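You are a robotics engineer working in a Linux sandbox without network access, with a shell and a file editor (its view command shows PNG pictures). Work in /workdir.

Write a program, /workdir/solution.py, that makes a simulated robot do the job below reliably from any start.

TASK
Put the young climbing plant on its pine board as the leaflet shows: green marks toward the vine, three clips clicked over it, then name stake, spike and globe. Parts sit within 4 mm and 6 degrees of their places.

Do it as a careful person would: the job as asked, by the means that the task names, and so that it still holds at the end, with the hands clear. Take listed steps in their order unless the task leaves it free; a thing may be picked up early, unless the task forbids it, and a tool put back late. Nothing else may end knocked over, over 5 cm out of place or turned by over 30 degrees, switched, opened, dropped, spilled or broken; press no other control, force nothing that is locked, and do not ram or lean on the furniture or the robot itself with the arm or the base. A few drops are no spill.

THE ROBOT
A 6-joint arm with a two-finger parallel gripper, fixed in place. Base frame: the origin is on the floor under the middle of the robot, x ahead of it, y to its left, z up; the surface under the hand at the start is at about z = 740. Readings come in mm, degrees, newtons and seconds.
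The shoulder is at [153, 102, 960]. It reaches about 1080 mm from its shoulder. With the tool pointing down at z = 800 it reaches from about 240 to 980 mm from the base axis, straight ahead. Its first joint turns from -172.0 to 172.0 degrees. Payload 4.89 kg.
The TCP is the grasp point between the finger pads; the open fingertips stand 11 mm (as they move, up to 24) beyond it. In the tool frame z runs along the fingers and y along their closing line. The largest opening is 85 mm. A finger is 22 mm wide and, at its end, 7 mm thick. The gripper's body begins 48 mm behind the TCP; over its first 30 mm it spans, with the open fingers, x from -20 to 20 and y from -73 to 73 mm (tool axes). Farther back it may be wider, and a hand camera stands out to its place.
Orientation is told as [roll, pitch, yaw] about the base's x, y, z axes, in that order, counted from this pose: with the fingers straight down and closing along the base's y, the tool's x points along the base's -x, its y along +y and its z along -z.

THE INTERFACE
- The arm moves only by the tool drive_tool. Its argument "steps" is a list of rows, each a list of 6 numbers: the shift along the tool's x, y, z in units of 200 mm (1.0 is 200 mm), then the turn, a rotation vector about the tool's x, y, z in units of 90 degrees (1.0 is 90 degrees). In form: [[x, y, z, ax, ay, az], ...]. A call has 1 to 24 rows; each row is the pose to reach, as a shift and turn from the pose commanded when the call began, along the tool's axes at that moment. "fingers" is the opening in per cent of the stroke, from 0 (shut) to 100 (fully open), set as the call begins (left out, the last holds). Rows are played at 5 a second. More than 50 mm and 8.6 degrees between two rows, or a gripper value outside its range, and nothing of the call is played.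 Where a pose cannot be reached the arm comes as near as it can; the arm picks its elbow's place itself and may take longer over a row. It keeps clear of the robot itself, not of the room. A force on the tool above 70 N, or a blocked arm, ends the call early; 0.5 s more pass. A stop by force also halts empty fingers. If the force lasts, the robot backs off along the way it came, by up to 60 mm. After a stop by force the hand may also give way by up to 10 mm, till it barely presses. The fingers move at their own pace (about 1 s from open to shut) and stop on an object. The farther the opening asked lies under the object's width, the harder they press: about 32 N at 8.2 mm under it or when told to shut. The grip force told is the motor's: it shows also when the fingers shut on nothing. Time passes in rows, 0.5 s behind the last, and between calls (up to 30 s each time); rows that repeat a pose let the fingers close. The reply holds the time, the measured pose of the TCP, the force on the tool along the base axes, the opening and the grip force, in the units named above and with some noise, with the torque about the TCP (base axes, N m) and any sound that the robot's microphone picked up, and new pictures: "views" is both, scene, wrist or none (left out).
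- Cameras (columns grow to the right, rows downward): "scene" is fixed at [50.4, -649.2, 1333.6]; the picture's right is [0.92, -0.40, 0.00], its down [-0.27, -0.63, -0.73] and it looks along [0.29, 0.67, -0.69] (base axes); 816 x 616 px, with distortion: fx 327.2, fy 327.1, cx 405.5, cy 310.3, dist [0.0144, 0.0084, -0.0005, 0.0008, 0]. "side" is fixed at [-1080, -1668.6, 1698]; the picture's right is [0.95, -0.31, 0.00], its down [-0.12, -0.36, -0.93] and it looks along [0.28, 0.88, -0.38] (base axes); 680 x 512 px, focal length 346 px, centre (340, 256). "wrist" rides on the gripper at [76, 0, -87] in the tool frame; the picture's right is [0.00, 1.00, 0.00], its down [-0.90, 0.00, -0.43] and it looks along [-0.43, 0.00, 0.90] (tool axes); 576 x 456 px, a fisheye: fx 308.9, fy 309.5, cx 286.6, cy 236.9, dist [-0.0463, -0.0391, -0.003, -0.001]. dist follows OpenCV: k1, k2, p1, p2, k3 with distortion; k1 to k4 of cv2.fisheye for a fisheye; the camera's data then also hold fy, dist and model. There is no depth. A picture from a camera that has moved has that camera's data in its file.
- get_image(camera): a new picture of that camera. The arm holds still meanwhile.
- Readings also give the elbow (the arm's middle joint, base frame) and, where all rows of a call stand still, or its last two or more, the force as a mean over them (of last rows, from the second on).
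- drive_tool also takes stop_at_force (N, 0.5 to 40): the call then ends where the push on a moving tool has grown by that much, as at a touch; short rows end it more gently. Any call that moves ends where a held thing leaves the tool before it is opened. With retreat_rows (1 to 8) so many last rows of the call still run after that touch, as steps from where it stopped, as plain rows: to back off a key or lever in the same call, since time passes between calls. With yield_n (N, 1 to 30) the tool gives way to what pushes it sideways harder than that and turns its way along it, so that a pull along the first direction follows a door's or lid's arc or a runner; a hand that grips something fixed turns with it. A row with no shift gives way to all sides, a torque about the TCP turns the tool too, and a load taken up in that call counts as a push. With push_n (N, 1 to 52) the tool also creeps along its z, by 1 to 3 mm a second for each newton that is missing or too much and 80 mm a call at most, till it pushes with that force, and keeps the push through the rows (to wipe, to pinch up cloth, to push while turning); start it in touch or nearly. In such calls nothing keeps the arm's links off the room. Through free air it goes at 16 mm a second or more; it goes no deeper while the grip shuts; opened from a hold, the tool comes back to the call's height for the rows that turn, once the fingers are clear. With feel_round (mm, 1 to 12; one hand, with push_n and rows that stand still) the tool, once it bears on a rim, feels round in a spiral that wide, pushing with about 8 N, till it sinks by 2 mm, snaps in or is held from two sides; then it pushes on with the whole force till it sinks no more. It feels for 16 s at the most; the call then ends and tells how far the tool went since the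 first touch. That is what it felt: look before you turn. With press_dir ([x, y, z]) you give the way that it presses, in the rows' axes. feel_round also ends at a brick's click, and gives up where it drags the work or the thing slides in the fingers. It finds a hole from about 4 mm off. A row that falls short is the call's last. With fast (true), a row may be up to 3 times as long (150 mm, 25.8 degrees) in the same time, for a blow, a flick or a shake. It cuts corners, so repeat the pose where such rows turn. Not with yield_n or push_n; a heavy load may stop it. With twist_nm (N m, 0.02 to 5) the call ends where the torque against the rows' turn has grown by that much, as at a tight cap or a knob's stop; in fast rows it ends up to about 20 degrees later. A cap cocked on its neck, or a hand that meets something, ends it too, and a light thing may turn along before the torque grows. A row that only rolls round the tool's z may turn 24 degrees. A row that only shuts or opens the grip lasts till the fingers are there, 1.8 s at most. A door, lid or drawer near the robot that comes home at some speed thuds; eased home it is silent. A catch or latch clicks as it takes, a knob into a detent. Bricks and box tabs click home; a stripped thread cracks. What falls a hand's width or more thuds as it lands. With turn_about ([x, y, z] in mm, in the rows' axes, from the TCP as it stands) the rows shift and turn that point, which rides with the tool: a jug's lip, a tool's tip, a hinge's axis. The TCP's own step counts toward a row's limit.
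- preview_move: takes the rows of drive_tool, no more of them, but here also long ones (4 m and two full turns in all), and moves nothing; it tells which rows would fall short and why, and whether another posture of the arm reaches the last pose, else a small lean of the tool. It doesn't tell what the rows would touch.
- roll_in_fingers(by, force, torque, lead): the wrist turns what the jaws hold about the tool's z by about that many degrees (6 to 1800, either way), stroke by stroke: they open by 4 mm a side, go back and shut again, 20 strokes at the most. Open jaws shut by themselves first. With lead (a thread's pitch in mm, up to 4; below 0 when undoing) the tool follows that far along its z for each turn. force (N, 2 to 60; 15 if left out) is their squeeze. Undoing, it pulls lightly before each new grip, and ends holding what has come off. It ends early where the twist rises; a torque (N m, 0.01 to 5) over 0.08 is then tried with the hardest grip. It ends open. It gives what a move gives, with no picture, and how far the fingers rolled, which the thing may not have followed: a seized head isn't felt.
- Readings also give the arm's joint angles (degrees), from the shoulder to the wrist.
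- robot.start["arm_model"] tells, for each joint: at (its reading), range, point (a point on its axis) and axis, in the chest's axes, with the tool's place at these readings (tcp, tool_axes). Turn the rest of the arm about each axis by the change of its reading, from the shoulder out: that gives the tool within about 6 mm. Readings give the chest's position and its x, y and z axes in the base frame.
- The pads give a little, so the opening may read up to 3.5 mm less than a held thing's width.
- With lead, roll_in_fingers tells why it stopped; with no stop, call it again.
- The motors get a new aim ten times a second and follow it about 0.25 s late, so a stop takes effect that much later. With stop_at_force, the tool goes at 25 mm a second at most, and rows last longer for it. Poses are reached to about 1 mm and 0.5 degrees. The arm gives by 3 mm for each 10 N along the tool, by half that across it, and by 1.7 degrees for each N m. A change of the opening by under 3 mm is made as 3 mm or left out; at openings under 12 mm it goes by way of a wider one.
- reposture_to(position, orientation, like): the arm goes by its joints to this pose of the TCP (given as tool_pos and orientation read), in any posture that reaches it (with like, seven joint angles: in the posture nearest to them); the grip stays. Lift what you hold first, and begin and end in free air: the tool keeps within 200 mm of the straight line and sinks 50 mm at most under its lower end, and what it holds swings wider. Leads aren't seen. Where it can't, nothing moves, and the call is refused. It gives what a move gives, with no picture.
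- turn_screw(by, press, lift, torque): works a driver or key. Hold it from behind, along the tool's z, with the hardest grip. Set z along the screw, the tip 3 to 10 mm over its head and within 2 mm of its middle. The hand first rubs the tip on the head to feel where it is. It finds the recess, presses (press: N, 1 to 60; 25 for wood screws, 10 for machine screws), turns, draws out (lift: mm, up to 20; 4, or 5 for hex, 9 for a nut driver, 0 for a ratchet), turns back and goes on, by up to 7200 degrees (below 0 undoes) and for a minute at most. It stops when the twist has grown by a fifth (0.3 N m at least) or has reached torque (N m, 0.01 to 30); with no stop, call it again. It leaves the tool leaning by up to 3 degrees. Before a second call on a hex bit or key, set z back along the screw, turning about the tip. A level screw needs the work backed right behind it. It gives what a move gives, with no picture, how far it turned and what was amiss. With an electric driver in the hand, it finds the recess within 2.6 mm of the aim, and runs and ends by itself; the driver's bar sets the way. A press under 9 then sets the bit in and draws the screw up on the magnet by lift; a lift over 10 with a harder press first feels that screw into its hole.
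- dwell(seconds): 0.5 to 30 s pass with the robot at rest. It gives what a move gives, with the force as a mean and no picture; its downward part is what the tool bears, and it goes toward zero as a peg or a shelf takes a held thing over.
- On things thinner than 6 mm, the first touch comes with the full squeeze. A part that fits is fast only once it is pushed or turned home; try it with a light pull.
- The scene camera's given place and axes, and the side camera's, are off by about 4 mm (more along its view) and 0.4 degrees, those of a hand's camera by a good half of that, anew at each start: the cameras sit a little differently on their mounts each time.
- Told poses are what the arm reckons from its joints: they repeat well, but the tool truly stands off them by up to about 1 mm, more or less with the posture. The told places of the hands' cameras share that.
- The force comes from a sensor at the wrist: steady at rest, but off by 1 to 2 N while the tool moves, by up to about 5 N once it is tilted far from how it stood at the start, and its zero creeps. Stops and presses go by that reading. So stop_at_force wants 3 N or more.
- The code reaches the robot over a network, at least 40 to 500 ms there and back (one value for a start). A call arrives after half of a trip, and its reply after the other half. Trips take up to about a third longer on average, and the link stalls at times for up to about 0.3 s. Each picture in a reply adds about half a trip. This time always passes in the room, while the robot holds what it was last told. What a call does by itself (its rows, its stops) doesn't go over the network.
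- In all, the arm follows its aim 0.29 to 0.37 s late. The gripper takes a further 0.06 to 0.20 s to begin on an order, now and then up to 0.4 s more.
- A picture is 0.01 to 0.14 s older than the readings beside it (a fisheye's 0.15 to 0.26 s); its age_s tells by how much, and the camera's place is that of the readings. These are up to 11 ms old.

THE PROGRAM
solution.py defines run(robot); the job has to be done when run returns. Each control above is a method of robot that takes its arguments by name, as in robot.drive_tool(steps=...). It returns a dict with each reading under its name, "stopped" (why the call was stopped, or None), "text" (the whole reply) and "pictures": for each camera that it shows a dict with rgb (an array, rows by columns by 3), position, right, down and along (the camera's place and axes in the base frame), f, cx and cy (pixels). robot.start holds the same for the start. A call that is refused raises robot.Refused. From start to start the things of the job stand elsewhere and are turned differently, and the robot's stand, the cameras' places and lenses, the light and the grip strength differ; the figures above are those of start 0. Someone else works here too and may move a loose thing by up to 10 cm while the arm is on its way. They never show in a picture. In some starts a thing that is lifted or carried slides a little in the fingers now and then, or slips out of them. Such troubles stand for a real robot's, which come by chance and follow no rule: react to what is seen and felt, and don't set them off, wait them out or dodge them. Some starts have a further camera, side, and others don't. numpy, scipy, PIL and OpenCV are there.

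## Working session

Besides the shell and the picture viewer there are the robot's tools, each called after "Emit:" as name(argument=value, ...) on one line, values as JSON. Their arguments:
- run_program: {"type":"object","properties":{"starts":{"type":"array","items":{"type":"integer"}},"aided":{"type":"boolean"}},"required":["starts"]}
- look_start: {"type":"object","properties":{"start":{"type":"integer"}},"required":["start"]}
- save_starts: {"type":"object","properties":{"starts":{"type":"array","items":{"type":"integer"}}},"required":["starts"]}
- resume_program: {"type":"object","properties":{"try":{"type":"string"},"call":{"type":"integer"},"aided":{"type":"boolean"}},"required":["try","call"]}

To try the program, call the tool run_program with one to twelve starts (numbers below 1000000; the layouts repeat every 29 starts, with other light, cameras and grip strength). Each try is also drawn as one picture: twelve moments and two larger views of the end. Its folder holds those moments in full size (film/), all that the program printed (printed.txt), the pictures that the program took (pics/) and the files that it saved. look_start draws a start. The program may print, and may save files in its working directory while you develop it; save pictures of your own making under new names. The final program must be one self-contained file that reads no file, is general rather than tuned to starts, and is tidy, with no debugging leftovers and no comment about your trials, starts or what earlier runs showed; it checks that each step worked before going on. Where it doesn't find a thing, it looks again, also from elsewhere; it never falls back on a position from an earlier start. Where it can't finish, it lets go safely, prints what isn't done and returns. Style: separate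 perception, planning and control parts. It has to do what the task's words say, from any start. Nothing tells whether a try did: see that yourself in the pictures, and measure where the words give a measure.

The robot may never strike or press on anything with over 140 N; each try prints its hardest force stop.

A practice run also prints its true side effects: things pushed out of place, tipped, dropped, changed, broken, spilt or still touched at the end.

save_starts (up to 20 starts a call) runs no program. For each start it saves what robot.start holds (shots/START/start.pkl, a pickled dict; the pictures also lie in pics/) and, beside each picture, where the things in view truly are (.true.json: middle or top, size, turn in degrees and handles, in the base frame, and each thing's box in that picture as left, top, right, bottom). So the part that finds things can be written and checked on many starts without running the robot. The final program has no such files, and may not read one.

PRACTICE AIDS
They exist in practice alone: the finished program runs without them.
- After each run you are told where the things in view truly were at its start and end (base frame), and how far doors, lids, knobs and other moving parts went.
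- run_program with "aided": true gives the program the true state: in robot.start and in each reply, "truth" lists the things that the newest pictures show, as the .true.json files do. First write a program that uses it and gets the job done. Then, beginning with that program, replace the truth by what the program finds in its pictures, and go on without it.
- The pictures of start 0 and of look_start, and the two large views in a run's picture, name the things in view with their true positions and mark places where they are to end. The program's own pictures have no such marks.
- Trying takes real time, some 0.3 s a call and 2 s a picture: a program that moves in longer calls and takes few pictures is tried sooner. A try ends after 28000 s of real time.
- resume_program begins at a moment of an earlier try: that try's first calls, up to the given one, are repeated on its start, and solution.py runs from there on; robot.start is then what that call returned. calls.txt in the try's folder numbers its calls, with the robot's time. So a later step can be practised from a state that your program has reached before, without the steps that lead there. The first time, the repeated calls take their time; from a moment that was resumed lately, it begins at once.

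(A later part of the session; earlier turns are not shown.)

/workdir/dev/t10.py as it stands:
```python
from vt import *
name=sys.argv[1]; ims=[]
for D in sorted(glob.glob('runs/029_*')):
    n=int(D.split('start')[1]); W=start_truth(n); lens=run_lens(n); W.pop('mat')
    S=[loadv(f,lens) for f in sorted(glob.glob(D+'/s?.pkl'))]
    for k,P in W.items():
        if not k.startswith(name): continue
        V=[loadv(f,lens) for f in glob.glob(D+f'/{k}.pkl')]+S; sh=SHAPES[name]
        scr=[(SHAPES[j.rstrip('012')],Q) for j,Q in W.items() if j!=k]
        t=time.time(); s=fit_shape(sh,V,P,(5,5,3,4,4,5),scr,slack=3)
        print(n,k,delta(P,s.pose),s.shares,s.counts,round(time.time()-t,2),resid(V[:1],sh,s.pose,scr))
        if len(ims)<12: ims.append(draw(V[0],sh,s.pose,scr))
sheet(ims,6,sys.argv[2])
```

```bash
cd /workdir && cat src/70_handling.py
```

```text
# ======================================================================================
# Control: looking, picking and placing
# ======================================================================================

# Views for a close look: distance, heading and lean. The heading counts from a part's own where it has a front.
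CLOSE_VIEWS = {"pot": [(220, 30, 0), (200, -50, 20)], "board": [(260, 0, 0)], "plant": [(250, 35, 25)],
               "clip": [(190, 0, -10)], "stake": [(190, -40, 20), (190, 40, 20)],
               "spike": [(210, 40, 10)], "globe": [(220, 40, 10)]}
# Views for a second look at a part in the pot; the heading counts from the pot's.
SIDE_VIEWS = [(215, 45, 35), (215, -45, 35)]
# Headings, from its bearing, and leans of the views round a spot where a part may lie in any way.
ROUND_VIEWS = [(65, 20), (0, -15), (-65, 20)]


class Handler:
    """Moves the hand about, keeps the scene up to date from its camera, and picks and places parts."""

    def __init__(self, robot):
        self.arm = Arm(robot)
        self.planner = Planner(Kinematics(robot.start))
        self.scene = Scene()
        self.origin, self.last_known = None, {}
        self.lens = Lens(self.arm.pose.inverse() @ camera_pose(robot.start["pictures"]["wrist"]))

    @property
    def world(self):
        """The planner, up to date with the scene."""
        self.planner.learn(self.scene)
        return self.planner

    @property
    def known_world(self):
        """A planner that takes no heed of parts that are unaccounted for."""
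        world = self.world.supposing(self.world.load)
        world.floor = MAT_TOP
        return world

    def travel(self, goal, opening=None):
        """Goes to a pose round the obstacles. False where there is no way."""
        narrowing = opening is not None and opening < self.arm.opening - 1
        if narrowing:
            self.arm.grip(opening)
        if self.world.floor > max(MAT_TOP, self.arm.aim.p[2] - 30):
            self.rise()
        rows = self.world.path(self.arm.aim, goal, max(self.arm.opening, opening or 0))
        if rows is None:
            return False
        options = {} if opening is None or narrowing else {"fingers": opening / 0.85}
        if not self.arm.play(rows + [goal], **options):
            raise Trouble("the arm was held up")
        return True

    def rise(self):
        """Takes the hand up above everything, as straight as the known obstacles allow."""
        world, aim = self.known_world, self.arm.aim
        for reach, swing in ((np.clip(flat(aim.p), 400, 620), 0), (480, 0), (480, -25), (480, 25)):
            yaw = bearing(aim.p) + swing
            goal = Pose(reach * heading(yaw) + 1260 * Z, tool_axes(yaw))
            rows = world.room(goal, self.arm.opening) > 20 and world.path(aim, goal, self.arm.opening)
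            if rows and self.arm.play(rows + [goal]):
                return
        raise Trouble("found no way up")

    def back_out(self):
        """Goes back the way it came till the hand has room."""
        world = self.known_world
        self.arm.retrace(lambda pose: world.room(pose, self.arm.opening, plenty=13) > 12)

    def withdraw(self):
        """Draws the hand slowly out from under whatever may lean on it."""
        goal = withdrawal(self.known_world, self.arm.aim, self.arm.opening)
        if goal is None:
            self.back_out()
        else:
            self.arm.line(goal, 12, stop_at_force=7)

    def shed_plant(self):
        """Rises over an open part of the mat, and lays the plant down there for as long as it comes up on the hand."""
        arm, world = self.arm, self.known_world
        for high, low, aside in shedding_ways(world):
            up = arm.aim.shifted(170 * Z)
            if world.room_along([arm.aim, up, up], arm.opening) > 0:
                arm.line(up, 12)
            arm.play(world.path(arm.aim, high, arm.opening) or [], 15)
            first = arm.picture("scene"), arm.pose.p
            arm.line(arm.aim.shifted(120 * Z), 15)
            if not leaves_move_along(first, (arm.picture("scene"), arm.pose.p)):
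                return
            arm.line(low, 12, stop_at_force=7)
            arm.line(Pose((*aside.p[:2], arm.aim.p[2]), aside.R), 12, stop_at_force=7, fingers=100 * (arm.opening < 40))

    def look(self, target=None):
        """A picture from here, in which the held part is refitted and the other parts are checked."""
        view = View(self.arm.picture(), self.lens, self.arm.pose, self.arm.opening)
        if self.scene.held:
            self.scene.weigh(view)
        if self.scene.mat is not None:
            self.scene.follow(view, target)
        return view

    def look_at(self, point, distance, yaw, lean, target=None):
        """A picture of a point from the best free viewpoint near the wished one; None where there is none."""
        opening = None if self.scene.held else 85
        poses = viewpoints(self.world, point, distance, yaw, lean, opening or self.arm.opening)
        poses = (pose for pose in poses if target in (None, "pot") or self.scene.in_sight(target, pose(CAMERA_PLACE), point))
        for pose in itertools.islice(poses, 4):
            if self.travel(pose, opening):
                return self.look(target)
        return None

    def survey(self, swing=0.0):
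        """Pictures of the whole mat from above."""
        mat = self.scene.mat
        sides = sorted((-300, -100, 100, 300), reverse=bool(mat.local(self.arm.aim.p)[1] > 0))
        views = [self.look_at(mat((130, side, 0)), 530, mat.yaw + swing, 0) for side in sides]
        return [view for view in views if view]

    def look_round(self, name, point):
        """Pictures of a point from three sides."""
        distance = 190 + 0.8 * SHAPES[kind_of(name)].reach
        views = [self.look_at(point, distance, bearing(point) + yaw, lean) for yaw, lean in ROUND_VIEWS]
        return [view for view in views if view]

    def search(self, name):
        """Finds a part anywhere on the bench, looking again from other directions while it stays hidden."""
        scene = self.scene
        for swing in (0, -40, 40):
            views = self.survey(swing)
            if views and (scene.find(name, views) or name != "pot" and scene.find_fallen(name, views)):
                return
            if name in self.last_known:
                point = self.last_known.pop(name)
                views = self.look_round(name, point)
                if views and scene.refind(name, views, point):
                    return
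        raise Trouble(f"could not find the {name}")

    def look_closely(self, name):
        """The usual close pictures of a part, and whether they all show it at its believed pose."""
        scene, views = self.scene, []
        in_pot = name in scene.potted or name == "pot" and scene.potted
        for distance, yaw, lean in SIDE_VIEWS if in_pot else CLOSE_VIEWS[kind_of(name)]:
            pose, point = scene.poses["pot" if in_pot else name], scene.landmark(name)
            front = pose.yaw if in_pot or name in ("plant", "stake") and pose.tilt < 30 else bearing(point)
            view = self.look_at(point, distance, front + yaw, lean, name)
            if view is not None:
                views.append(view)
                if not scene.track(name, views):
                    return [view], False
        return views, bool(views)

    def locate(self, name, thorough=False):
        """Close pictures that agree on where a part is; follows it where it has been moved or has fallen."""
        scene = self.scene
        for _ in range(5):
            if name not in scene.poses:
                self.search(name)
            point = scene.landmark(name)
            views, seen = self.look_closely(name)
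            if seen and scene.is_plain(name) and not thorough:
                return views
            if name in scene.potted:
                scene.potted.remove(name)
            if not seen and views and scene.find(name, views, point) and flat(scene.landmark(name) - point) > 12:
                continue
            views += self.look_round(name, point)
            if not (views and scene.refind(name, views, point)):
                self.search(name)
            elif flat(scene.landmark(name) - point) < 50:
                return views
        raise Trouble(f"could not get a clear look at the {name}")

    def options(self, name, grasps):
        """Ways to take a part; one in the pot only as it was put in."""
        part = self.scene.poses[name]
        if name not in self.scene.potted:
            return pick_options(self.world, name, part, grasps)
        front = seat_of(name, self.scene.poses).R[:, 0]
        return [option for option in pick_options(self.world, name, part, grasps, PARTS) if (part @ option[0]).R[:, 0] @ front > 0.97]

    def pick(self, name, views, options):
        """Grasps and lifts a part. False, with the hand clear and empty, where it wasn't there as expected."""
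        scene, arm = self.scene, self.arm
        for stance, grasp, _ in options[:4]:
            planned = scene.poses[name]
            if self.travel(planned @ stance @ grasp.standoff, grasp.spread):
                break
        else:
            raise Trouble(f"found no way to the {name}")
        if not scene.track(name, views + [self.look(name)], 3.0) or planned.gap_to(scene.poses[name])[0] > 6:
            return False
        part, standoff = scene.poses[name] @ stance, arm.aim
        tool = part @ grasp.pose
        if self.world.supposing(**{name: None}).room(tool, grasp.spread, ["floor", *scene.potted, "pot"]) < 0:
            return False
        arm.settle(tool.toward(part @ grasp.standoff, 0.35))
        arm.line(tool, 5, stop_at_force=5)
        if arm.pose.gap_to(tool)[0] > 3 or not -grasp.give < arm.grip(grasp.shut) - grasp.width < 2.5:
            arm.grip(grasp.spread)
            arm.line(standoff, 12)
            return False
        arm.watch_grip(grasp.shut)
        scene.lifted(name, grasp.pose.inverse())
        self.origin = part
        if not arm.line(lift_of(self.world, arm.aim, upward_of(name, part), arm.opening), 10):
            raise Trouble(f"the {name} did not come up")
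        self.look()
        return True

    def take(self, name):
        """Picks a part up in a grasp that can seat it, first shifting it or its neighbour where need be."""
        misses = 0
        for _ in range(7):
            views = self.locate(name, thorough=misses > 1)
            seat = seat_of(name, self.scene.poses)
            options = self.options(name, [grasp for grasp in GRASPS[kind_of(name)] if entry_room(self.world, name, seat, grasp) > 0])
            if best_room(options) < ROOMY and self.make_room(name, best_room(options), views):
                continue
            if not options:
                raise Trouble(f"the {name} cannot be grasped where it is")
            if self.pick(name, views, options):
                return
            misses += 1
        raise Trouble(f"could not pick up the {name}")

    def make_room(self, name, room, views=None):
        """Tries to move a hemmed-in or fallen part, or else its neighbour, to a better place. False where that would not help."""
        scene = self.scene
        other = name not in scene.potted and part_to_shift(self.world, name, scene.loose, room)
        if other:
            views = views if views and other == name else self.locate(other)
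            options = shifting_options(self.world, other, scene.poses[other])
            if options and self.pick(other, views, options):
                self.set_aside()
        return bool(other)

    def set_aside(self):
        """Stands the held part up, or lays it on a free spot, or else back where it was."""
        scene, name = self.scene, self.scene.held
        for ready in (True, False) if name == "plant" else (True,):
            for seat in itertools.islice(standing_seats(self.world, name, scene.hold, self.arm.opening, ready), 6):
                if self.travel(self.tool_for(seat @ STOWING.outside[0])):
                    return self.insert(STOWING, lambda view: seat, potted=False)
        spots = free_spots(self.world, scene.poses["pot"], name, scene.hold) if name in CLIPS + ROUND else ()
        if not any(self.put_down(spot) for spot in itertools.chain(itertools.islice(spots, 6), [self.origin])):
            raise Trouble(f"found no place to put down the {name}")

    def put_down(self, spot):
        """Lowers the held part till it bears, and lets go. False where the way isn't free."""
        scene, arm = self.scene, self.arm
        upward = upward_of(scene.held, spot)
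        if not self.travel(self.tool_for(spot.shifted(50 * upward))):
            return False
        self.look()
        if self.world.supposing().room(self.tool_for(spot), arm.opening + 14, ["floor"]) < 1:
            return False
        arm.settle(self.tool_for(spot.shifted(35 * upward)))
        arm.line(self.tool_for(spot), 5, stop_at_force=4)
        arm.release(arm.opening + 14)
        scene.released(arm.pose @ scene.hold)
        arm.line(arm.aim.backed(55), 12)
        return True

    def tool_for(self, part):
        """The tool pose that brings the held part to a pose."""
        return part @ self.scene.hold.inverse()

    def insert(self, entry, sight, potted=True):
        """From the first pose of an entry, leads the held part to the seat that `sight` gives, and lets go of it there."""
        scene, arm = self.scene, self.arm
        seat = sight(self.look())
        for pose in entry.outside[1:]:
            arm.settle(self.tool_for(seat @ pose))
        for nudge in entry.nudges:
            seat = sight(self.look())
            passed = [self.tool_for(seat @ entry.outside[-1].shifted(nudge))]
            arm.settle(passed[0])
            for pose in entry.inside:
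                if not arm.line(self.tool_for(seat @ pose.shifted(nudge)), 4, stop_at_force=4.5):
                    break
                passed.append(arm.aim)
            if self.is_home(seat, entry, sight):
                part = arm.pose @ scene.hold
                arm.release(arm.opening + entry.slack)
                scene.released(part, potted)
                arm.line(entry.way_out(arm.aim, seat), 12)
                return
            for pose in passed[::-1]:
                arm.line(pose, 6)
        raise Trouble(f"the {scene.held} does not go in")

    def is_home(self, seat, entry, sight):
        """Whether the held part has gone deep enough; a clip is looked at for that."""
        if self.scene.held not in CLIPS:
            return entry.home[0] < seat.local((self.arm.pose @ self.scene.hold).p)[2] < entry.home[1]
        x, y, z = sight(self.look()).local((self.arm.pose @ self.scene.hold).p)
        return x > -4.5 and abs(y) < 2 and abs(z) < 3
```

```bash
cd /workdir && cat src/90_job.py; cat dev/mklog.py dev/log.py dev/vt.py dev/ed.py dev/lg.sh dev/mk.sh
```

```text
# ======================================================================================
# The job
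# ======================================================================================

class Job(Handler):
    """The steps of the leaflet, each checked before the next."""

    def __init__(self, robot):
        super().__init__(robot)
        self.done = []

    def find_bench(self):
        """Rises above everything and finds the mat and the parts."""
        arm, scene, views = self.arm, self.scene, []
        arm.line(Pose((*arm.aim.p[:2], max(1200, arm.aim.p[2])), arm.aim.R), 30, fingers=100)
        first = float(np.clip(bearing(arm.aim.p), -35, 55))
        for yaw in [first] + sorted((-40, 10, 60), key=lambda yaw: abs(yaw - first))[1:]:
            if self.travel(Pose(500 * heading(yaw) + 1260 * Z, tool_axes(yaw))):
                views.append(self.look())
                mat, score = find_mat(views)
                if score > 0.7:
                    break
        if not views or score < 0.35:
            raise Trouble("could not find the mat")
        self.lens.cast = colour_cast(views, mat)
        scene.mat = mat
        views = self.survey()
        self.lens.centre_on_pads(views)
        scene.fit_mat(views, 12.0)
        self.lens.cast = colour_cast(views, scene.mat)
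        missing = [name for name in PARTS if not scene.find(name, views)]
        for name in missing:
            if name in UNSEEN_FLOORS:
                self.search(name)
        self.locate("pot")

    def turn_pot(self):
        """Turns the pot by its rim till the arm can reach every step of the job."""
        arm, scene = self.arm, self.scene
        for _ in range(5):
            pot = scene.poses["pot"]
            goal = best_pot_pose(self.world, pot)
            shift, turn = pot.gap_to(goal)
            if shift < 8 and turn < 3.5:
                return
            stroke = rim_stroke(self.world, pot, goal)
            if stroke is None or not self.travel(stroke[0].backed(55), RIM_SPREAD):
                raise Trouble("found no way to turn the pot")
            if scene.track("pot", [self.look("pot")]) and pot.gap_to(scene.poses["pot"])[0] < 4:
                arm.line(stroke[0], 6, stop_at_force=5)
                if 2 < arm.grip(0) < 9:
                    held = arm.pose.inverse() @ pot
                    arm.play(stroke[1:] + stroke[-1:])
                    scene.place("pot", arm.pose @ held)
                arm.grip(RIM_SPREAD)
                arm.line(arm.aim.backed(55), 15)
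            self.locate("pot")
        raise Trouble("the pot would not turn")

    def clear_round_pot(self):
        """Moves those parts into the open that would be hard to take once board and plant stand in the pot."""
        poses = self.scene.poses
        for name in CLIPS + ROUND:
            for _ in range(3):
                if name not in poses or flat(poses[name].p - poses["pot"].p) > 260:
                    break
                room = best_room(pick_options(once_planted(self.world, poses["pot"]), name, poses[name], GRASPS[kind_of(name)]))
                if room >= ROOMY or not self.make_room(name, room):
                    break

    def sight_seat(self, name, view):
        """The seat of a part, from a fresh fit of what it goes into."""
        scene, parent = self.scene, parent_of(name)
        seen = scene.track("pot", [view], 3.0)
        if parent != "pot":
            seen = scene.track(parent, [view], 4.0)
        if not seen:
            raise Moved(f"the {parent} is not where it was")
        return seat_of(name, scene.poses)

    def seat(self, name):
        """Takes a part, puts it in its place and looks whether it sits there; a crooked one is set a second time."""
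        scene, entry = self.scene, ENTRIES[kind_of(name)]
        for again in (False, True):
            if name in scene.potted and self.sits(name):
                return
            if scene.held != name:
                self.take(name)
            if not self.travel(self.tool_for(seat_of(name, scene.poses) @ entry.outside[0])):
                raise Trouble(f"found no way to bring the {name} to the pot")
            self.insert(entry, functools.partial(self.sight_seat, name))
        if not self.sits(name):
            print(f"The {name} may sit crooked.")

    def sits(self, name):
        """Whether a part that has been let go in the pot is within its tolerance, by one view or, in doubt, by more."""
        scene, views = self.scene, []
        for wish in [None] + SIDE_VIEWS:
            view = self.look(name) if wish is None else self.look_at(scene.landmark(name), wish[0], scene.poses["pot"].yaw + wish[1], wish[2], name)
            if view is None:
                continue
            scene.track("pot", [view], 3.0)
            if parent_of(name) != "pot":
                scene.track(parent_of(name), [view], 4.0)
            if scene.track(name, views + [view]):
                views.append(view)
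                shift, turn = misfit(name, scene.poses)
                if name in CLIPS + ROUND or shift < 3.8 and turn < (3.5 if len(views) == 1 else 5.0):
                    return True
        if not views:
            self.last_known[name] = scene.landmark(name)
            scene.forget(name)
            raise Trouble(f"the {name} is not in its place")
        return False

    def easiest_clip(self, name):
        """Gives the name of the next clip to the loose one that is easiest to take."""
        def ease(other):
            rooms = [[room for _, _, room in self.options(other, grasps)] for grasps in (GRASPS["clip"], SHIFTING_GRASPS["clip"][:6])]
            return 2 * min(max(rooms[0], default=0), 10) + min(max(rooms[1], default=0), 10)

        loose = [other for other in CLIPS if other in self.scene.poses and other not in self.scene.potted]
        if name in loose:
            self.scene.swap(name, max(loose, key=ease))

    def click(self, name):
        """Squeezes a seated clip and the board together till the clip snaps home."""
        scene, pinch = self.scene, PINCHES[name]
        for checked in (False, True, True):
            if not self.travel(seat_of(name, scene.poses) @ pinch.standoff, pinch.spread):
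                raise Trouble(f"found no way to squeeze {name}")
            view = self.look()
            self.sight_seat(name, view)
            if (scene.track(name, [view], 3.0) or checked) and self.squeeze(pinch_pose(name, scene.poses), pinch):
                return scene.place(name, seat_of(name, scene.poses))
            self.sits(name)
        raise Trouble(f"{name} did not click")

    def squeeze(self, tool, pinch):
        """Goes in from the standoff, squeezes harder step by step and comes out again. Whether a snap was heard."""
        arm = self.arm
        standoff, heard = arm.aim, len(arm.sounds)
        arm.settle(tool.backed(30))
        arm.line(tool, 5, stop_at_force=5)
        for depth in (3.5, 7, 10.5, 14) if arm.pose.gap_to(tool)[0] < 3 else ():
            if not arm.has_heard("snap", heard):
                arm.grip(pinch.width - depth)
        arm.grip(pinch.spread)
        arm.line(standoff, 12)
        return arm.has_heard("snap", heard)

    def fit_clip(self, name):
        if name not in self.scene.potted:
            if self.scene.held != name:
                self.easiest_clip(name)
            self.seat(name)
        self.click(name)

    def attempt(self, label, step, *names):
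        """Runs a step; after trouble, gets clear and runs it again."""
        for remaining in (3, 2, 1, 0):
            try:
                step(*names)
                self.done.append(label)
                return
            except Trouble as trouble:
                print(f"{label}: {trouble}")
                if not remaining:
                    raise
                self.recover(trouble)

    def recover(self, trouble):
        """Gets clear after trouble and brings the scene up to date."""
        scene = self.scene
        if isinstance(trouble, Dropped):
            return self.get_clear_of_dropped()
        self.back_out()
        if "pot" in scene.poses:
            self.locate("pot")
            if isinstance(trouble, Moved) and assembly_room(self.world, scene.poses["pot"]) < 0:
                if scene.held:
                    self.set_aside()
                self.turn_pot()

    def get_clear_of_dropped(self):
        """Draws the hand away from a part that has left the fingers, and notes where to look for that."""
        arm, scene, name = self.arm, self.scene, self.scene.held
        last = arm.pose @ scene.hold
        seat = seat_of(name, scene.poses) if parent_of(name) in scene.poses else None
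        seated = seat is not None and flat(last.p - seat.p) < 6
        scene.released(seat if seated else None, seated)
        self.last_known[name] = np.append(last(SHAPES[kind_of(name)].centre)[:2], MAT_TOP + 40)
        if name in ("board", "plant") and not seated:
            self.withdraw()
            if name == "plant":
                self.shed_plant()
        else:
            arm.grip(GRASPS[kind_of(name)][0].width + ENTRIES[kind_of(name)].slack)
            self.back_out()

    def work(self):
        self.attempt("look", self.find_bench)
        self.attempt("pot", self.turn_pot)
        self.attempt("clearing", self.clear_round_pot)
        for name in PARTS[1:]:
            self.attempt(name, self.fit_clip if name in CLIPS else self.seat, name)

    def stand_clear(self):
        """Puts down whatever is still held, and takes the hand up and away."""
        for step in (self.back_out, self.set_aside, self.rise):
            try:
                if self.scene.held or step != self.set_aside:
                    step()
            except Dropped:
                self.scene.released(None)
            except Trouble as trouble:
                print(f"Standing clear: {trouble}")


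def run(robot):
    job = Job(robot)
    try:
        job.work()
    except Trouble:
        print("Not done:", ", ".join(name for name in PARTS[1:] if name not in job.done))
    job.stand_clear()
# mklog.py [run folder, step] [-x experiment]: solution.py with logging, optionally set to resume at a step
import sys,pickle,base64,glob
A=sys.argv[1:]; extra=''
if '-x' in A: i=A.index('-x'); extra=open(f'/workdir/dev/{A[i+1]}.py').read()+'\n'+'\n'.join(A[i+2:])+'\n'; A=A[:i]
s=''.join(open(f).read() for f in sorted(glob.glob('/workdir/src/*.py')))
open('/workdir/dev/full.py','w').write(s)
s+=open('/workdir/dev/log.py').read()
if A:
    m=pickle.load(open(f'/workdir/runs/{A[0]}/meta.pkl','rb')); k=A[1]
    st=m[int(k)]['state'] if k.isdigit() else m['step '+k]; print('resume at call',st['calls'])
    s+=f'STATE={base64.b64encode(pickle.dumps(st))!r}\n'
open('/workdir/solution.py','w').write(s+extra)

# ---------------------------------------------------------------- development logging
import pickle, sys, time, base64, traceback
np.set_printoptions(precision=1, suppress=True, linewidth=200)
class D: calls=0; truth=None; meta={}; job=None; t=0; fmax=0
KEY={'pot':('nursery',(0,0,62.5)),'board':('pine',(0,0,200)),'plant':('climbing',(8,0,169)),'stake':('name',(0,0,44)),'spike':('spike',(0,0,39)),'globe':('globe',(0,0,48)),'clip':('clip',(0,0,0))}
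def err(name,pose):
    k,c=KEY[kind_of(name)]; c=pose(c); T=[t for t in D.truth or [] if k in t['name']]
    if not T: return f'at{c.round(0)}'
    t=min(T,key=lambda t:np.linalg.norm(c-t['centre'])); e=c-t['centre']; kind=kind_of(name)
    yaw=wrap(pose.yaw-90-t['yaw']); tl=pose.tilt
    if kind=='board' and pose.tilt>45: yaw=wrap(bearing(pose.R[:,2])-90-t['yaw'])
    if kind in('board','clip'): tl=90-tl
    return f'e{e} y{(yaw+90)%180-90 if kind not in ROUND else 0:.1f} t{tl:.0f}/{t["tilt"]}'
def where(n=4,skip=2):
    f=sys._getframe(skip); out=[]
    while f:
        if f.f_code.co_name not in('w','<genexpr>','attempt','work','run','_run','play','picture','look','<module>') and 'solution' in f.f_code.co_filename: out.append(f.f_code.co_name)
        f=f.f_back
    return '<'.join(out[:n])
def L(*a): print(f'[{D.calls} {D.t:.0f}s]',*a,flush=True)
class Spy:
    def __init__(s,r): s.r=r; s.start=r.start; s.Refused=r.Refused
    def __getattr__(s,name):
        def w(**k):
            r=getattr(s.r,name)(**k); D.calls+=1; D.t=r.get('time_s',D.t)
            if name=='get_image' and k['camera']=='scene': L('SCENE',[(t['centre'],t['tilt']) for t in r.get('truth') or [] if 'climb' in t['name']])
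            elif name=='get_image':
                D.truth=r.get('truth'); j=D.job; rep={**j.arm.reply,**r}
                D.meta[D.calls]=dict(tool_pos=rep['tool_pos'],orientation=rep['orientation'],grip=rep['grip_width'],truth=D.truth,where=where(),state=state(j))
                pickle.dump(D.meta,open('meta.pkl','wb'))
            else:
                heard=[l for l in r['text'].splitlines() if l.startswith('heard')]; F=np.array(r['force'])
                if r['stopped'] or heard or 'stop_at_force' in k or ('fingers' in k and len(k.get('steps',()))==4) or np.linalg.norm(F-D.f0)>3.5:
                    L(' move',where(3),'F',F,'w',r['grip_width'],'g',r['grasp_force'],'p',r['tool_pos'],(r['stopped'] or '')[:70 if 'as much as' in (r['stopped'] or '') else 400],*heard)
                D.f0=F
            return r
        return w
D.f0=np.zeros(3)
def pk(P): return None if P is None else (P.p,P.R)
def up(x): return None if x is None else Pose(*x)
def state(j):
    s=j.scene; return dict(mat=pk(s.mat),poses={k:pk(v) for k,v in s.poses.items()},potted=list(s.potted),held=s.held,hold=pk(s.hold),mount=pk(j.lens.mount),cast=j.lens.cast,done=list(j.done),hub=j.planner.kin.hub,aim=pk(j.arm.aim),hw=j.arm.empty_under,calls=D.calls)
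def spy(cls,name,report):
    old=getattr(cls,name)
    def w(s,*a,**k):
        r=old(s,*a,**k); report(s,r,*a,**k); return r
    setattr(cls,name,w)
_fit=fit_shape
def fit_shape(*a,**k):
    r=_fit(*a,**k); D.best=max(getattr(D,'best',(0,0)),(round(r.shares[-1],2),int(r.counts[-1]))); return r
def last():
    b=getattr(D,'best',0); D.best=(0,0); return f'{b[0]}/{b[1]}' if b else ''
spy(Scene,'track',lambda s,r,name,*a,**k:L('track',name,'ok' if r else 'NO',last(),err(name,s.poses[name]),where(2,3)))
spy(Scene,'find',lambda s,r,name,*a,**k:L('find',name,'ok' if r else 'NO',last(),err(name,s.poses[name]) if r else '',where(2,3)))
spy(Scene,'find_fallen',lambda s,r,name,*a,**k:L('FALLEN',name,'ok' if r else 'NO',last(),f'{s.shares[name]:.2f} '+err(name,s.poses[name])+f' up{s.poses[name].R[2].round(2).tolist()}' if r else '',where(2,3)))
def _weighed(s,r,v):
    d=D.hold.inverse()@s.hold; L('weigh',s.held,'ok' if r else 'NO',last(),err(s.held,v.tool@s.hold),'d',np.r_[d.p,vec_of(d.R)],where(2,3))
spy(Scene,'weigh',_weighed)
spy(Scene,'lifted',lambda s,r,n,h:setattr(D,'hold',h))
spy(Job,'sits',lambda s,r,name,*a:L('SITS',name,r,np.array(misfit(name,s.scene.poses)) if name in s.scene.poses else ''))
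spy(Job,'find_bench',lambda s,r:L('mount',s.lens.mount.p,vec_of(s.lens.mount.R).round(2).tolist(),'mat',s.scene.mat.p,round(s.scene.mat.yaw,1)))
_pick=Handler.pick
def pick(s,name,views,options):
    st,g,r=options[0]; G=GRASPS[kind_of(name)]; L('PICK',name,G.index(g) if g in G else f's{SHIFTING_GRASPS[kind_of(name)].index(g)}',f'tilt {st.tilt:.0f} room {r:.0f}'); r=_pick(s,name,views,options); r or L('PICK FAILED'); return r
Handler.pick=pick
_attempt=Job.attempt
def attempt(s,label,*a):
    if label in s.done or ORDER and label not in ['look','pot']+ORDER: return
    D.meta['step '+label]=state(s); L('=====',label,f'cpu {time.process_time():.0f}')
    try: _attempt(s,label,*a)
    except Trouble:
        if not GOON or label in ('look','pot','board'): raise
        L('STEP FAILED',label); s.stand_clear()
Job.attempt=attempt
_init=Job.__init__
def init(s,robot):
    st=STATE and pickle.loads(base64.b64decode(STATE))
    if st: robot.start={**robot.start,'chest position':st['hub'],'arm_model':{'point':[np.zeros(3)]},'pictures':{'wrist':dict(position=Z,right=X,down=Y,along=Z)}}
    _init(s,robot); D.job=s
    if st:
        c=s.scene; c.mat=up(st['mat']); c.poses={k:up(v) for k,v in st['poses'].items()}; c.potted=st['potted']; c.shares={k:1.0 for k in PARTS}; c.held=st['held']; c.hold=D.hold=up(st['hold'])
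        s.lens.mount=up(st['mount']); s.lens.cast=st['cast']; s.done=st['done']; s.arm.aim=up(st['aim']); s.arm.empty_under=st['hw']; D.calls=st['calls']
Job.__init__=init
_run=run
def run(robot):
    try: _run(Spy(robot))
    except Exception: traceback.print_exc(file=sys.stdout)
    pickle.dump(D.meta,open('meta.pkl','wb')); L('END',f'cpu {time.process_time():.0f}'); print(' '*1900)
STATE=None; GOON=False; ORDER=None; DROPS={}
_play=Arm.play
_lma=leaves_move_along
def leaves_move_along(*a):
    r=_lma(*a); L('HANGS',r); return r
def play(s,poses,step=49.0,**k):
    k['step']=step
    j=D.job; name=j.scene.held; caller=sys._getframe(1).f_code.co_name; above=sys._getframe(2).f_code.co_name
    spec=DROPS.get(name) and DROPS[name][0]
    if spec is not None and spec!=[] and s.empty_under is not None and (spec==0 and (caller,above)==('line','pick') or spec>0 and (caller,above)==('travel','seat')):
        DROPS[name].pop(0); n=len(poses) if spec==0 else max(1,round(spec*len(poses))); _play(s,poses[:n],**k); L('FORCED DROP',name,s.aim.p)
        e,s.empty_under=s.empty_under,None; _play(s,[s.aim]*3,fingers=min(100,(s.opening+16)/.85)); s.empty_under=None; raise Dropped('forced')
    return _play(s,poses,**k)
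Arm.play=play

import sys,glob,json,time; sys.path.insert(0,'/workdir/dev')
from lib import *
np.set_printoptions(precision=2,suppress=True,linewidth=170)
def loadv(f,lens):
    d=pickle.load(open(f,'rb'))
    tool=Pose(d['tool_pos'],Rotation.from_euler('xyz',d['orientation'],degrees=True).as_matrix()@TOOL_DOWN)
    v=View(d,lens,tool,d['grip']); v.truth=d.get('truth'); v.raw=d['rgb']; v.name=f.split('/')[-1]; return v
def start_truth(n): return true_poses(json.load(open(f'/workdir/shots/{n}/pics/000_scene.true.json'))['things'])
def setcast(lens,views,M):
    P=M(box_points((-140,-400,0),(140,400,0.01),20))[None]; t=[]
    for v in views:
        px=v.project(P); ok=v.read(v.open_area,px)>0.9; t.append(np.log(v.read(v.rgb,px)[ok]+14))
    t=np.vstack(t); lens.cast=np.median(t-t.mean(1,keepdims=True),axis=0)
def draw(v,shape,pose,screens=(),size=300,pad=15):
    m=Matches(v,shape,pose,list(screens),2)
    if not m.count: return np.zeros((size,size,3),np.uint8)
    lo,hi=m.pixels.min(0),m.pixels.max(0); c=(lo+hi)/2; s=size/(max(hi-lo)+2*pad)
    A=np.array([[s,0,size/2-s*c[0]],[0,s,size/2-s*c[1]]]); im=cv2.warpAffine(np.ascontiguousarray(v.raw[:,:,::-1]),A,(size,size),flags=cv2.INTER_CUBIC)
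    ok=((np.abs(m.offsets)<1.2)*m.merits).max(1)>0.15
    for p,o,cr in zip(m.pixels,ok,m.creases): cv2.circle(im,tuple(np.round((p@A[:,:2].T+A[:,2])*16).astype(int)),16,((0,255,255) if cr else (255,255,0)) if o else (0,0,255),-1,cv2.LINE_AA,4)
    cv2.putText(im,f'{v.name[:-4]} {m.share():.2f}',(2,12),0,0.42,(255,0,255),1); return im
def sheet(ims,cols,out='/workdir/v/a.png'):
    while len(ims)%cols: ims.append(np.zeros_like(ims[0]))
    cv2.imwrite(out,np.vstack([np.hstack(ims[i:i+cols]) for i in range(0,len(ims),cols)]))
def delta(A,B): D=A.inverse()@B; return np.r_[D.p,vec_of(D.R)]
def resid(views,shape,pose,screens=()):
    R={}
    for v in views:
        m=Matches(v,shape,pose,list(screens),3)
        if not m.count: continue
        g,t=m.pull(np.zeros(m.count),1.0); sc=np.linalg.norm(pose(m.points)-v.pose.p,axis=1)/309
        for k in set(m.materials):
            r=(m.materials==k)&(t>0.5)&~m.creases; R.setdefault(k,[]).extend((g*sc)[r])
    return {str(k):(round(float(np.median(v)),2),round(float(np.std(v)),2)) for k,v in R.items() if len(v)}
def run_lens(n):
    x,c=pickle.load(open('/workdir/dev/mounts.pkl','rb'))[n]; l=Lens(); l.mount=Pose(x[:3],rot_vec(x[3:])); l.cast=c; return l
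def why(pl,pose,opening,ignore=()):
    q=pl.kin.joints(pose)
    if q is None:
        k=copy.copy(pl.kin); k.LOW=np.full(6,-999); k.HIGH=np.full(6,999); q=k.joints(pose); return f'kin {None if q is None else q.round(0)}'
    o=copy.copy(pl); out={}
    o.things={'x':Blob([(9e3,0,0)],1)}; out['base']=o.room(pose,opening,ignore); o.mat=None; o.floor=749.01; out['self']=o.room(pose,opening,ignore); o.mat=pl.mat; o.floor=pl.floor
    for n,t in pl.things.items():
        o.things={n:t}; r=o.room(pose,opening,ignore)
        if r<out['base']-1e-6: out[n]=r
    return ' '.join(f'{k}:{v:.0f}' for k,v in out.items() if v<15)
def up(x): return None if x is None else Pose(*x)
class Run:
    def __init__(s,name):
        s.dir=sorted(glob.glob(f'/workdir/runs/{name}*'))[0]; s.meta=pickle.load(open(s.dir+'/meta.pkl','rb')); s.n=int(s.dir.split('start')[-1]); s.keys=[k for k in s.meta if isinstance(k,int)]
        st=s.meta[s.keys[-1]]['state']; s.lens=Lens(up(st['mount'])); s.lens.cast=st['cast']; s.first=s.keys[0]
        have=sorted(int(f.split('/')[-1].split('_')[0]) for f in glob.glob(s.dir+'/pics/*_wrist.png')); s.file=dict(zip(s.keys,have[-len(s.keys):]))
    def view(s,k):
        m=s.meta[k]; f=f'{s.dir}/pics/{s.file[k]:03d}_wrist'; d=json.load(open(f+'.json')); d['rgb']=cv2.imread(f+'.png')[:,:,::-1].copy()
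        tool=Pose(m['tool_pos'],Rotation.from_euler('xyz',m['orientation'],degrees=True).as_matrix()@TOOL_DOWN)
        v=View(d,s.lens,tool,m['grip']); v.truth=m['truth']; v.raw=d['rgb']; v.name=f'{k}.pkl'; v.where=m['where']; return v
    def scene(s,k):
        st=s.meta[k]['state'] if isinstance(k,int) else s.meta['step '+k]; c=Scene(); c.mat=up(st['mat']); c.poses={k:up(v) for k,v in st['poses'].items()}; c.potted=list(st['potted']); c.held=st['held']; c.hold=up(st['hold']); return c
    def after(s,k): return s.scene(min(x for x in s.keys if x>k))
KEY={'pot':('nursery',(0,0,62.5)),'board':('pine',(0,0,200)),'plant':('climbing',(8,0,169)),'stake':('name',(0,0,44)),'spike':('spike',(0,0,39)),'globe':('globe',(0,0,48)),'clip':('clip',(0,0,0))}
def terr(name,pose,truth):
    k,c=KEY[kind_of(name)]; c=pose(c); T=[t for t in truth or [] if k in t['name']]
    if not T: return None
    t=min(T,key=lambda t:np.linalg.norm(c-t['centre'])); return c-t['centre']
def overlay(v,things,scale=1.5):
    im=cv2.resize(np.ascontiguousarray(v.raw[:,:,::-1]),None,fx=scale,fy=scale,interpolation=cv2.INTER_CUBIC)
    for i,(shape,pose) in enumerate(things):
        m=Matches(v,shape,pose,[t for j,t in enumerate(things) if j!=i],2)
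        if not m.count: continue
        ok=((np.abs(m.offsets)<1.2)*m.merits).max(1)>0.15
        for p,o in zip(m.pixels,ok): cv2.circle(im,tuple(np.round(((p+.5)*scale-.5)*16).astype(int)),18,(255,255,0) if o else (0,0,255),-1,cv2.LINE_AA,4)
    cv2.putText(im,v.name[:-4],(2,14),0,0.5,(255,0,255),1); return im
def sub(f,a,b,n=1):
    f='/workdir/'+f; s=open(f).read(); assert s.count(a)>=1,(f,a); s=s.replace(a,b) if n==0 else s.replace(a,b,n); open(f,'w').write(s)
def cut(f,a,b,new):
    f='/workdir/'+f; s=open(f).read(); i=s.index(a); j=s.index(b,i) if b else len(s); open(f,'w').write(s[:i]+new+s[j:])
G,PA,VI,SE,SC,AR,WO,PL,CO,HA,JO=['src/'+x+'.py' for x in '10_geometry 20_parts 30_vision 35_search 37_scene 40_arm 45_world 50_plans 60_control 70_handling 90_job'.split()]
#!/bin/bash
# lg.sh RUN [from to]: the log without the routine lines
python3 - "$@" <<'P'
import sys,glob,re
for d in sorted(glob.glob(f'/workdir/runs/{sys.argv[1]}'+('' if 'start' in sys.argv[1] else '*'))):
    print('##',d.split('/')[-1]); lo,hi=(int(sys.argv[2]),int(sys.argv[3])) if len(sys.argv)>3 else (None,None)
    for l in open(d+'/printed.txt'):
        l=l.rstrip(); m=re.match(r'\[(\d+) ',l)
        if lo is not None:
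            if m: k=int(m.group(1))
            if lo<=k<=hi: print(l[:150])
            continue
        e=re.search(r'e\[([^\]]*)\] y(-?[\d.]+)',l); big=e and (max(abs(float(x)) for x in e.group(1).split())>(3.2 if 'plant' not in l else 5) or abs(float(e.group(2)))>3)
        odd=' move ' in l and (('heard' in l and 'snap' not in l) or ('stopped' in l and 'insert' not in l))
        if not m or big or odd or re.search(r' NO |FAILED|SITS.*False|END|PICK .* s\d',l): print(l[:150])
P
#!/bin/bash
# mk.sh [experiment]: dev/lib.py and solution.py from src/
cd /workdir; cat $(ls src/[0-8]*.py) dev/devlib.py > dev/lib.py
if [ -n "$1" ]; then cat dev/lib.py dev/$1.py > solution.py; else cat src/*.py > solution.py; fi
```

```bash
cd /workdir && cat v/t12.py; cat v/t10.py; cat v/t6.py; dev/lg.sh 052_start1 140 200
```

```text
import sys; sys.path.insert(0,'/workdir/dev')
from vt import *
S=[s for s in pickle.load(open('/workdir/v/clips.pkl','rb')) if s[0][:3]>'033']
def face_drop(view,pose):
    levels=np.arange(-16,16,0.2)
    profile=view.read(view.rgb,view.project(pose(box_points((-21,-3.5,-16),(-21,3.5,16),0.2).reshape(-1,161,3)))).mean(axis=0)
    slope=np.linalg.norm(np.gradient(np.log(profile+14),axis=0),axis=1)
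    score=np.sqrt(slope[:-70]*slope[70:])
    return 9-0.2*np.argmax(score),score.max()
res={}
for name,h,seq in S:
    R=Run(name); hold0=up(h); z0=np.mean([e[2]-0.62*t for k,e,t in seq]); line=f'{name} {seq[0][0]} z0 {z0:.1f}'
    ha=None
    for i,(k,e,t) in enumerate(seq[:5]):
        v=R.view(k); 
        d,sc=face_drop(v,v.tool@hold0)
        if i==0: d0=d; ha=v.tool.inverse()@fit_shape(SHAPES['clip'],[v],v.tool@hold0,(.2,.3,1,.2,.3,.3),slack=2.5).pose; line+=f' d0 {d0:.1f}'; ha0=ha; continue
        g=v.tool@ha0
        a=fit_shape(SHAPES['clip'],[v],g,(.1,.2,.15,.2,5,.2),slack=3.5,frame=g@Pose((-36,0,0))); ta=-delta(g,a.pose)[4]
        tb=-(d-d0)/15*57.3
        tt=np.mean([t2 for _,_,t2 in seq[1:] if abs(t2-t)<1.6])
        res.setdefault('a',[]).append(ta-tt); res.setdefault('b',[]).append(tb-tt); res.setdefault('x',[]).append((d-d0,tt,e[2]-z0))
        line+=f' | {tt:.1f}: a{ta:.1f} b{tb:.1f} s{sc:.2f}'
    print(line)
for k in 'ab': print(k,np.mean(res[k]),np.std(res[k]),np.abs(res[k]).max())
x=np.array(res['x']); print(np.polyfit(x[:,0],x[:,1],1),np.polyfit(x[:,0],x[:,2],1))
# collect held-clip views with truth
import sys,os; sys.path.insert(0,'/workdir/dev')
from vt import *
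out=[]
for d in sorted(glob.glob('/workdir/runs/0[3-9]*')):
    if not os.path.exists(d+'/meta.pkl'): continue
    try: R=Run(d.split('/')[-1])
    except Exception: continue
    first=None; seq=[]
    for k in R.keys:
        m=R.meta[k]; st=m['state']
        if not(st['held'] or '').startswith('clip') or not m['truth']:
            if len(seq)>1: out.append((d.split('/')[-1],(first.p,first.R),seq))
            first=None; seq=[]; continue
        tool=Pose(m['tool_pos'],Rotation.from_euler('xyz',m['orientation'],degrees=True).as_matrix()@TOOL_DOWN)
        if first is None:
            first=up(st['hold']); tab=min(first.inverse().gap_to(g.pose)[0] for g in GRASPS['clip'])<0.1
        if not tab: continue
        P=tool@first; T=[t for t in m['truth'] if 'clip' in t['name']]
        if not T: continue
        t=min(T,key=lambda t:np.linalg.norm(P.p-t['centre'])); e=P.local(t['centre'])
        if np.linalg.norm(e)>20: continue
        seq.append((k,e,t["tilt"]-90-math.degrees(math.asin(P.R[2,0]))))
pickle.dump(out,open('/workdir/v/clips.pkl','wb')); print(len(out))
import sys,collections; sys.path.insert(0,'/workdir/dev')
from vt import *
from scipy.spatial import ConvexHull
print(len(SHIFTING_GRASPS['plant']))
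P=BLOBS['plant'].points; H=ConvexHull(P)
rests={}
for com in ((5,0,45),(10,0,80),(16,0,110)):
  for eq,s in zip(H.equations,H.simplices):
    n=eq[:3]; q=np.array(com)-(n@com+eq[3])*n
    A=np.vstack([P[s].T,np.ones(3)]); w=np.linalg.lstsq(A,np.r_[q,1],rcond=None)[0]
    if w.min()>-0.02 and n[2]>-0.9: rests[tuple(np.round(n*8))]=eq

rng=np.random.default_rng(int(sys.argv[1])); c=collections.Counter()
for n in range(int(sys.argv[2]),int(sys.argv[3])):
    st=pickle.load(open(f'/workdir/shots/{n}/start.pkl','rb')); W=start_truth(n); s=Scene(); s.mat=W.pop('mat')
    s.poses={('clip '+str(int(k[4])+1) if k.startswith('clip') else k):v for k,v in W.items()}
    pl=Planner(Kinematics(st)); pl.learn(s); s.poses['pot']=best_pot_pose(pl,s.poses['pot']); s.poses['board']=seat_of('board',s.poses); p0=s.poses['plant']
    out=[]
    for eq in rests.values():
        for _ in range(50):
            R=Rotation.align_vectors([-Z],[eq[:3]])[0].as_matrix(); R=rot_z(rng.uniform(0,360))@R
            pose=Pose(np.r_[p0.p[:2]+rng.normal(size=2)*55,0],R); pose.p[2]=749-pose(P)[:,2].min()
            s.poses['plant']=pose; pl.learn(s); B=pl.things['plant']
            loc=s.mat.local(B.points)
            if min(B.least(t.distance,10) for k,t in pl.things.items() if k!='plant' and 'clip' not in k)>0 and pl._room_from_back(B.points)>-20 and loc[:,0].min()>-330 and abs(s.mat.local(pose((0,0,40)))[0])<150: break
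        else: continue
        t=time.process_time()
        seat=seat_of('plant',s.poses)
        o=pick_options(pl,'plant',pose,[g for g in GRASPS['plant'] if entry_room(pl,'plant',seat,g)>0]); r=best_room(o); tag=f'n{r:.0f}'
        if r<ROOMY:
            o2=shifting_options(pl,'plant',pose)
            if o2:
                g=o2[0][1]; tag=f's{SHIFTING_GRASPS["plant"].index(g)}/{o2[0][2]:.0f}'
                if not any(standing_seats(pl,'plant',g.pose.inverse(),g.width)):
                    s.poses['plant']=q=next(standing_seats(pl,'plant',g.pose.inverse(),g.width,False)); pl.learn(s); o3=shifting_options(pl,'plant',q); tag=('T' if o3 else 'X')+tag
            elif not o: tag='NONE'+str(s.mat.local(pose.p).round(0))+str(round(bearing(pose.R[:,2])-s.mat.yaw))
        c[tag[0]]+=1; out.append(f'{tag}({time.process_time()-t:.0f}s)')
    print(n,*out,flush=True)
print(c)
## 052_start1
[141 275s]  move line<squeeze<click F [ 2.3 -2.8 -0.6] w 62.8 g 0.2 p [773.8, 60.1, 929.4]
[142 277s]  move grip<squeeze<click F [ 0.7 -2.2 -0.7] w 51.9 g 8.9 p [773.7, 60.4, 929.8]
[143 283s]  move grip<squeeze<click F [ 1.1 -2.4  1.6] w 50.7 g 16.1 p [773.0, 60.9, 930.7]  heard: snap
[144 285s]  move grip<squeeze<click F [ 1.8 -3.1 -1.5] w 62.4 g 0.0 p [773.3, 60.3, 930.0]
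[145 288s] ===== clip 2 cpu 48
[148 299s] track clip 2 ok 0.92/153 e[-0.3 -0.5 -0.2] y0.4 t90/90 look_closely<locate
[148 299s] PICK clip 2 0 tilt 0 room 13
[149 302s]  move grip<travel<pick F [ 1.7 -1.1 -0.6] w 26.5 g 0.0 p [888.6, -125.7, 839.7]
[151 307s] track clip 2 ok 0.97/149 e[-0.2 -0.6  0. ] y0.4 t90/90 pick<pick
[155 313s]  move line<pick<pick F [-0.9 -2.1 -0.6] w 26.5 g 0.1 p [855.9, -143.2, 775.2]
[156 315s]  move grip<pick<pick F [-0.8 -1.4  0.8] w 12.1 g 39.8 p [855.8, -143.3, 775.5]
[158 318s] weigh clip 2 ok 0.71/43 e[ 0.8  0.1 -1.2] y0.3 t89/90 d [ 1.5  0.  -0.8 -0.4  1.2  0.1] pick<pick
[160 322s] weigh clip 2 ok 0.64/38 e[-0.5  2.1 -3.2] y0.5 t82/88 d [ 3.2  0.1 -4.7 -0.1  8.   0.1] insert<seat
[160 322s] track pot ok 0.9/178 e[0.3 1.  0.9] y0.4 t0/0 sight_seat<insert
[160 322s] track board ok 0.85/66 e[-0.6  1.3 -0.4] y0.5 t89/89 sight_seat<insert
[164 327s] weigh clip 2 ok 0.92/26 e[-1.9  4.8 -0.8] y0.2 t84/95 d [ 5.1  0.1 -2.8 -0.9  1.2  0.5] insert<seat
[164 327s] track pot ok 0.89/206 e[-0.1  1.4  0.9] y0.4 t0/0 sight_seat<insert
[164 327s] track board ok 0.84/63 e[-1.   1.7 -0.2] y0.4 t89/89 sight_seat<insert
[168 334s]  move line<insert<seat F [-1.8 -0.7 -0.1] w 12.1 g 39.2 p [804.9, 2.6, 1016.5]
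[169 335s]  move line<insert<seat F [-2.  -1.2  0.2] w 12.1 g 39.6 p [803.9, 10.8, 1016.1]
[170 336s]  move line<insert<seat F [-1.5 -0.6 -0.4] w 12.1 g 40.1 p [799.8, 9.8, 1016.5]
[171 338s]  move line<insert<seat F [-2.1  0.  -0.2] w 12.1 g 40.2 p [793.9, 9.4, 1016.6]
[172 340s]  move line<insert<seat F [-2.1 -0.3 -0.2] w 12.1 g 39.8 p [788.3, 8.8, 1016.3]
[173 341s]  move line<insert<seat F [-1.5 -0.1 -0.7] w 12.1 g 39.3 p [789.2, 12.1, 1016.0]
[174 342s]  move line<insert<seat F [-2.3  0.5  0.1] w 12.1 g 39.5 p [787.8, 19.2, 1016.0]
[175 344s]  move line<insert<seat F [-2.5 -0.1 -0.6] w 12.1 g 39.1 p [787.1, 21.9, 1015.7]
[176 344s] weigh clip 2 ok 0.86/26 e[-1.   4.2 -1.2] y0.4 t89/88 d [ 5.1  0.1 -2.8 -0.9  1.2  0.5] is_home<insert
[176 344s] track pot ok 0.88/214 e[0.1 1.1 0.6] y0.3 t0/0 sight_seat<is_home
[176 344s] track board ok 0.85/57 e[ 0.1  0.2 -0.1] y0.4 t89/89 sight_seat<is_home
[177 346s]  move grip<release<insert F [-2.3 -0.2  0. ] w 25.7 g 0.1 p [787.1, 21.9, 1015.7]
[179 348s] track pot ok 0.77/202 e[0.1 1.2 0.6] y0.4 t0/0 sits<seat
[179 348s] track board ok 0.72/96 e[-0.7  1.1 -0.5] y0.4 t90/90 sits<seat
[179 348s] track clip 2 NO 0.45/75 e[-0.9  2.  69.2] y0.5 t90/90 sits<seat
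[180 350s]  move travel<look_at<sits F [-2.2  0.5  0.5] w 85.0 g 0.1 p [794.5, -20.5, 1072.0]
[181 350s] track pot ok 0.76/161 e[0.3 0.9 0.3] y0.5 t0/0 sits<seat
[181 350s] track board ok 0.71/119 e[-0.5  0.5 -0.7] y0.5 t90/90 sits<seat
[181 350s] track clip 2 NO 0.15/105 e[-0.7  1.4 69. ] y0.6 t90/90 sits<seat
[183 352s] track pot ok 0.72/145 e[0.5 0.4 0.5] y0.6 t0/0 sits<seat
[183 352s] track board ok 0.71/108 e[-0.1  0.4 -0.7] y0.5 t90/90 sits<seat
[183 352s] track clip 2 NO 0.18/138 e[-0.3  1.3 69.1] y0.6 t90/90 sits<seat
clip 2: the clip 2 is not in its place
[185 357s] track pot ok 0.73/220 e[-0.2  0.4  0.9] y0.5 t0/0 look_closely<locate
[187 360s] track pot ok 0.83/192 e[-0.1  0.4  0.8] y0.6 t0/0 look_closely<locate
[195 371s] find clip 2 NO 0.0/19  search<locate
[195 371s] FALLEN clip 2 ok 0.86/42 0.87 e[ 0.3 -0.2 -0.4] y1.0 t64/65 up[-0.44, 0.02, 0.9] search<locate
[197 384s] track clip 2 ok 0.87/77 e[-10.5   1.4   4.1] y3.1 t64/65 look_closely<locate
[199 390s] track clip 2 ok 0.94/150 e[ 0.9  1.7 -1.9] y-0.0 t65/65 follow<look_at
```

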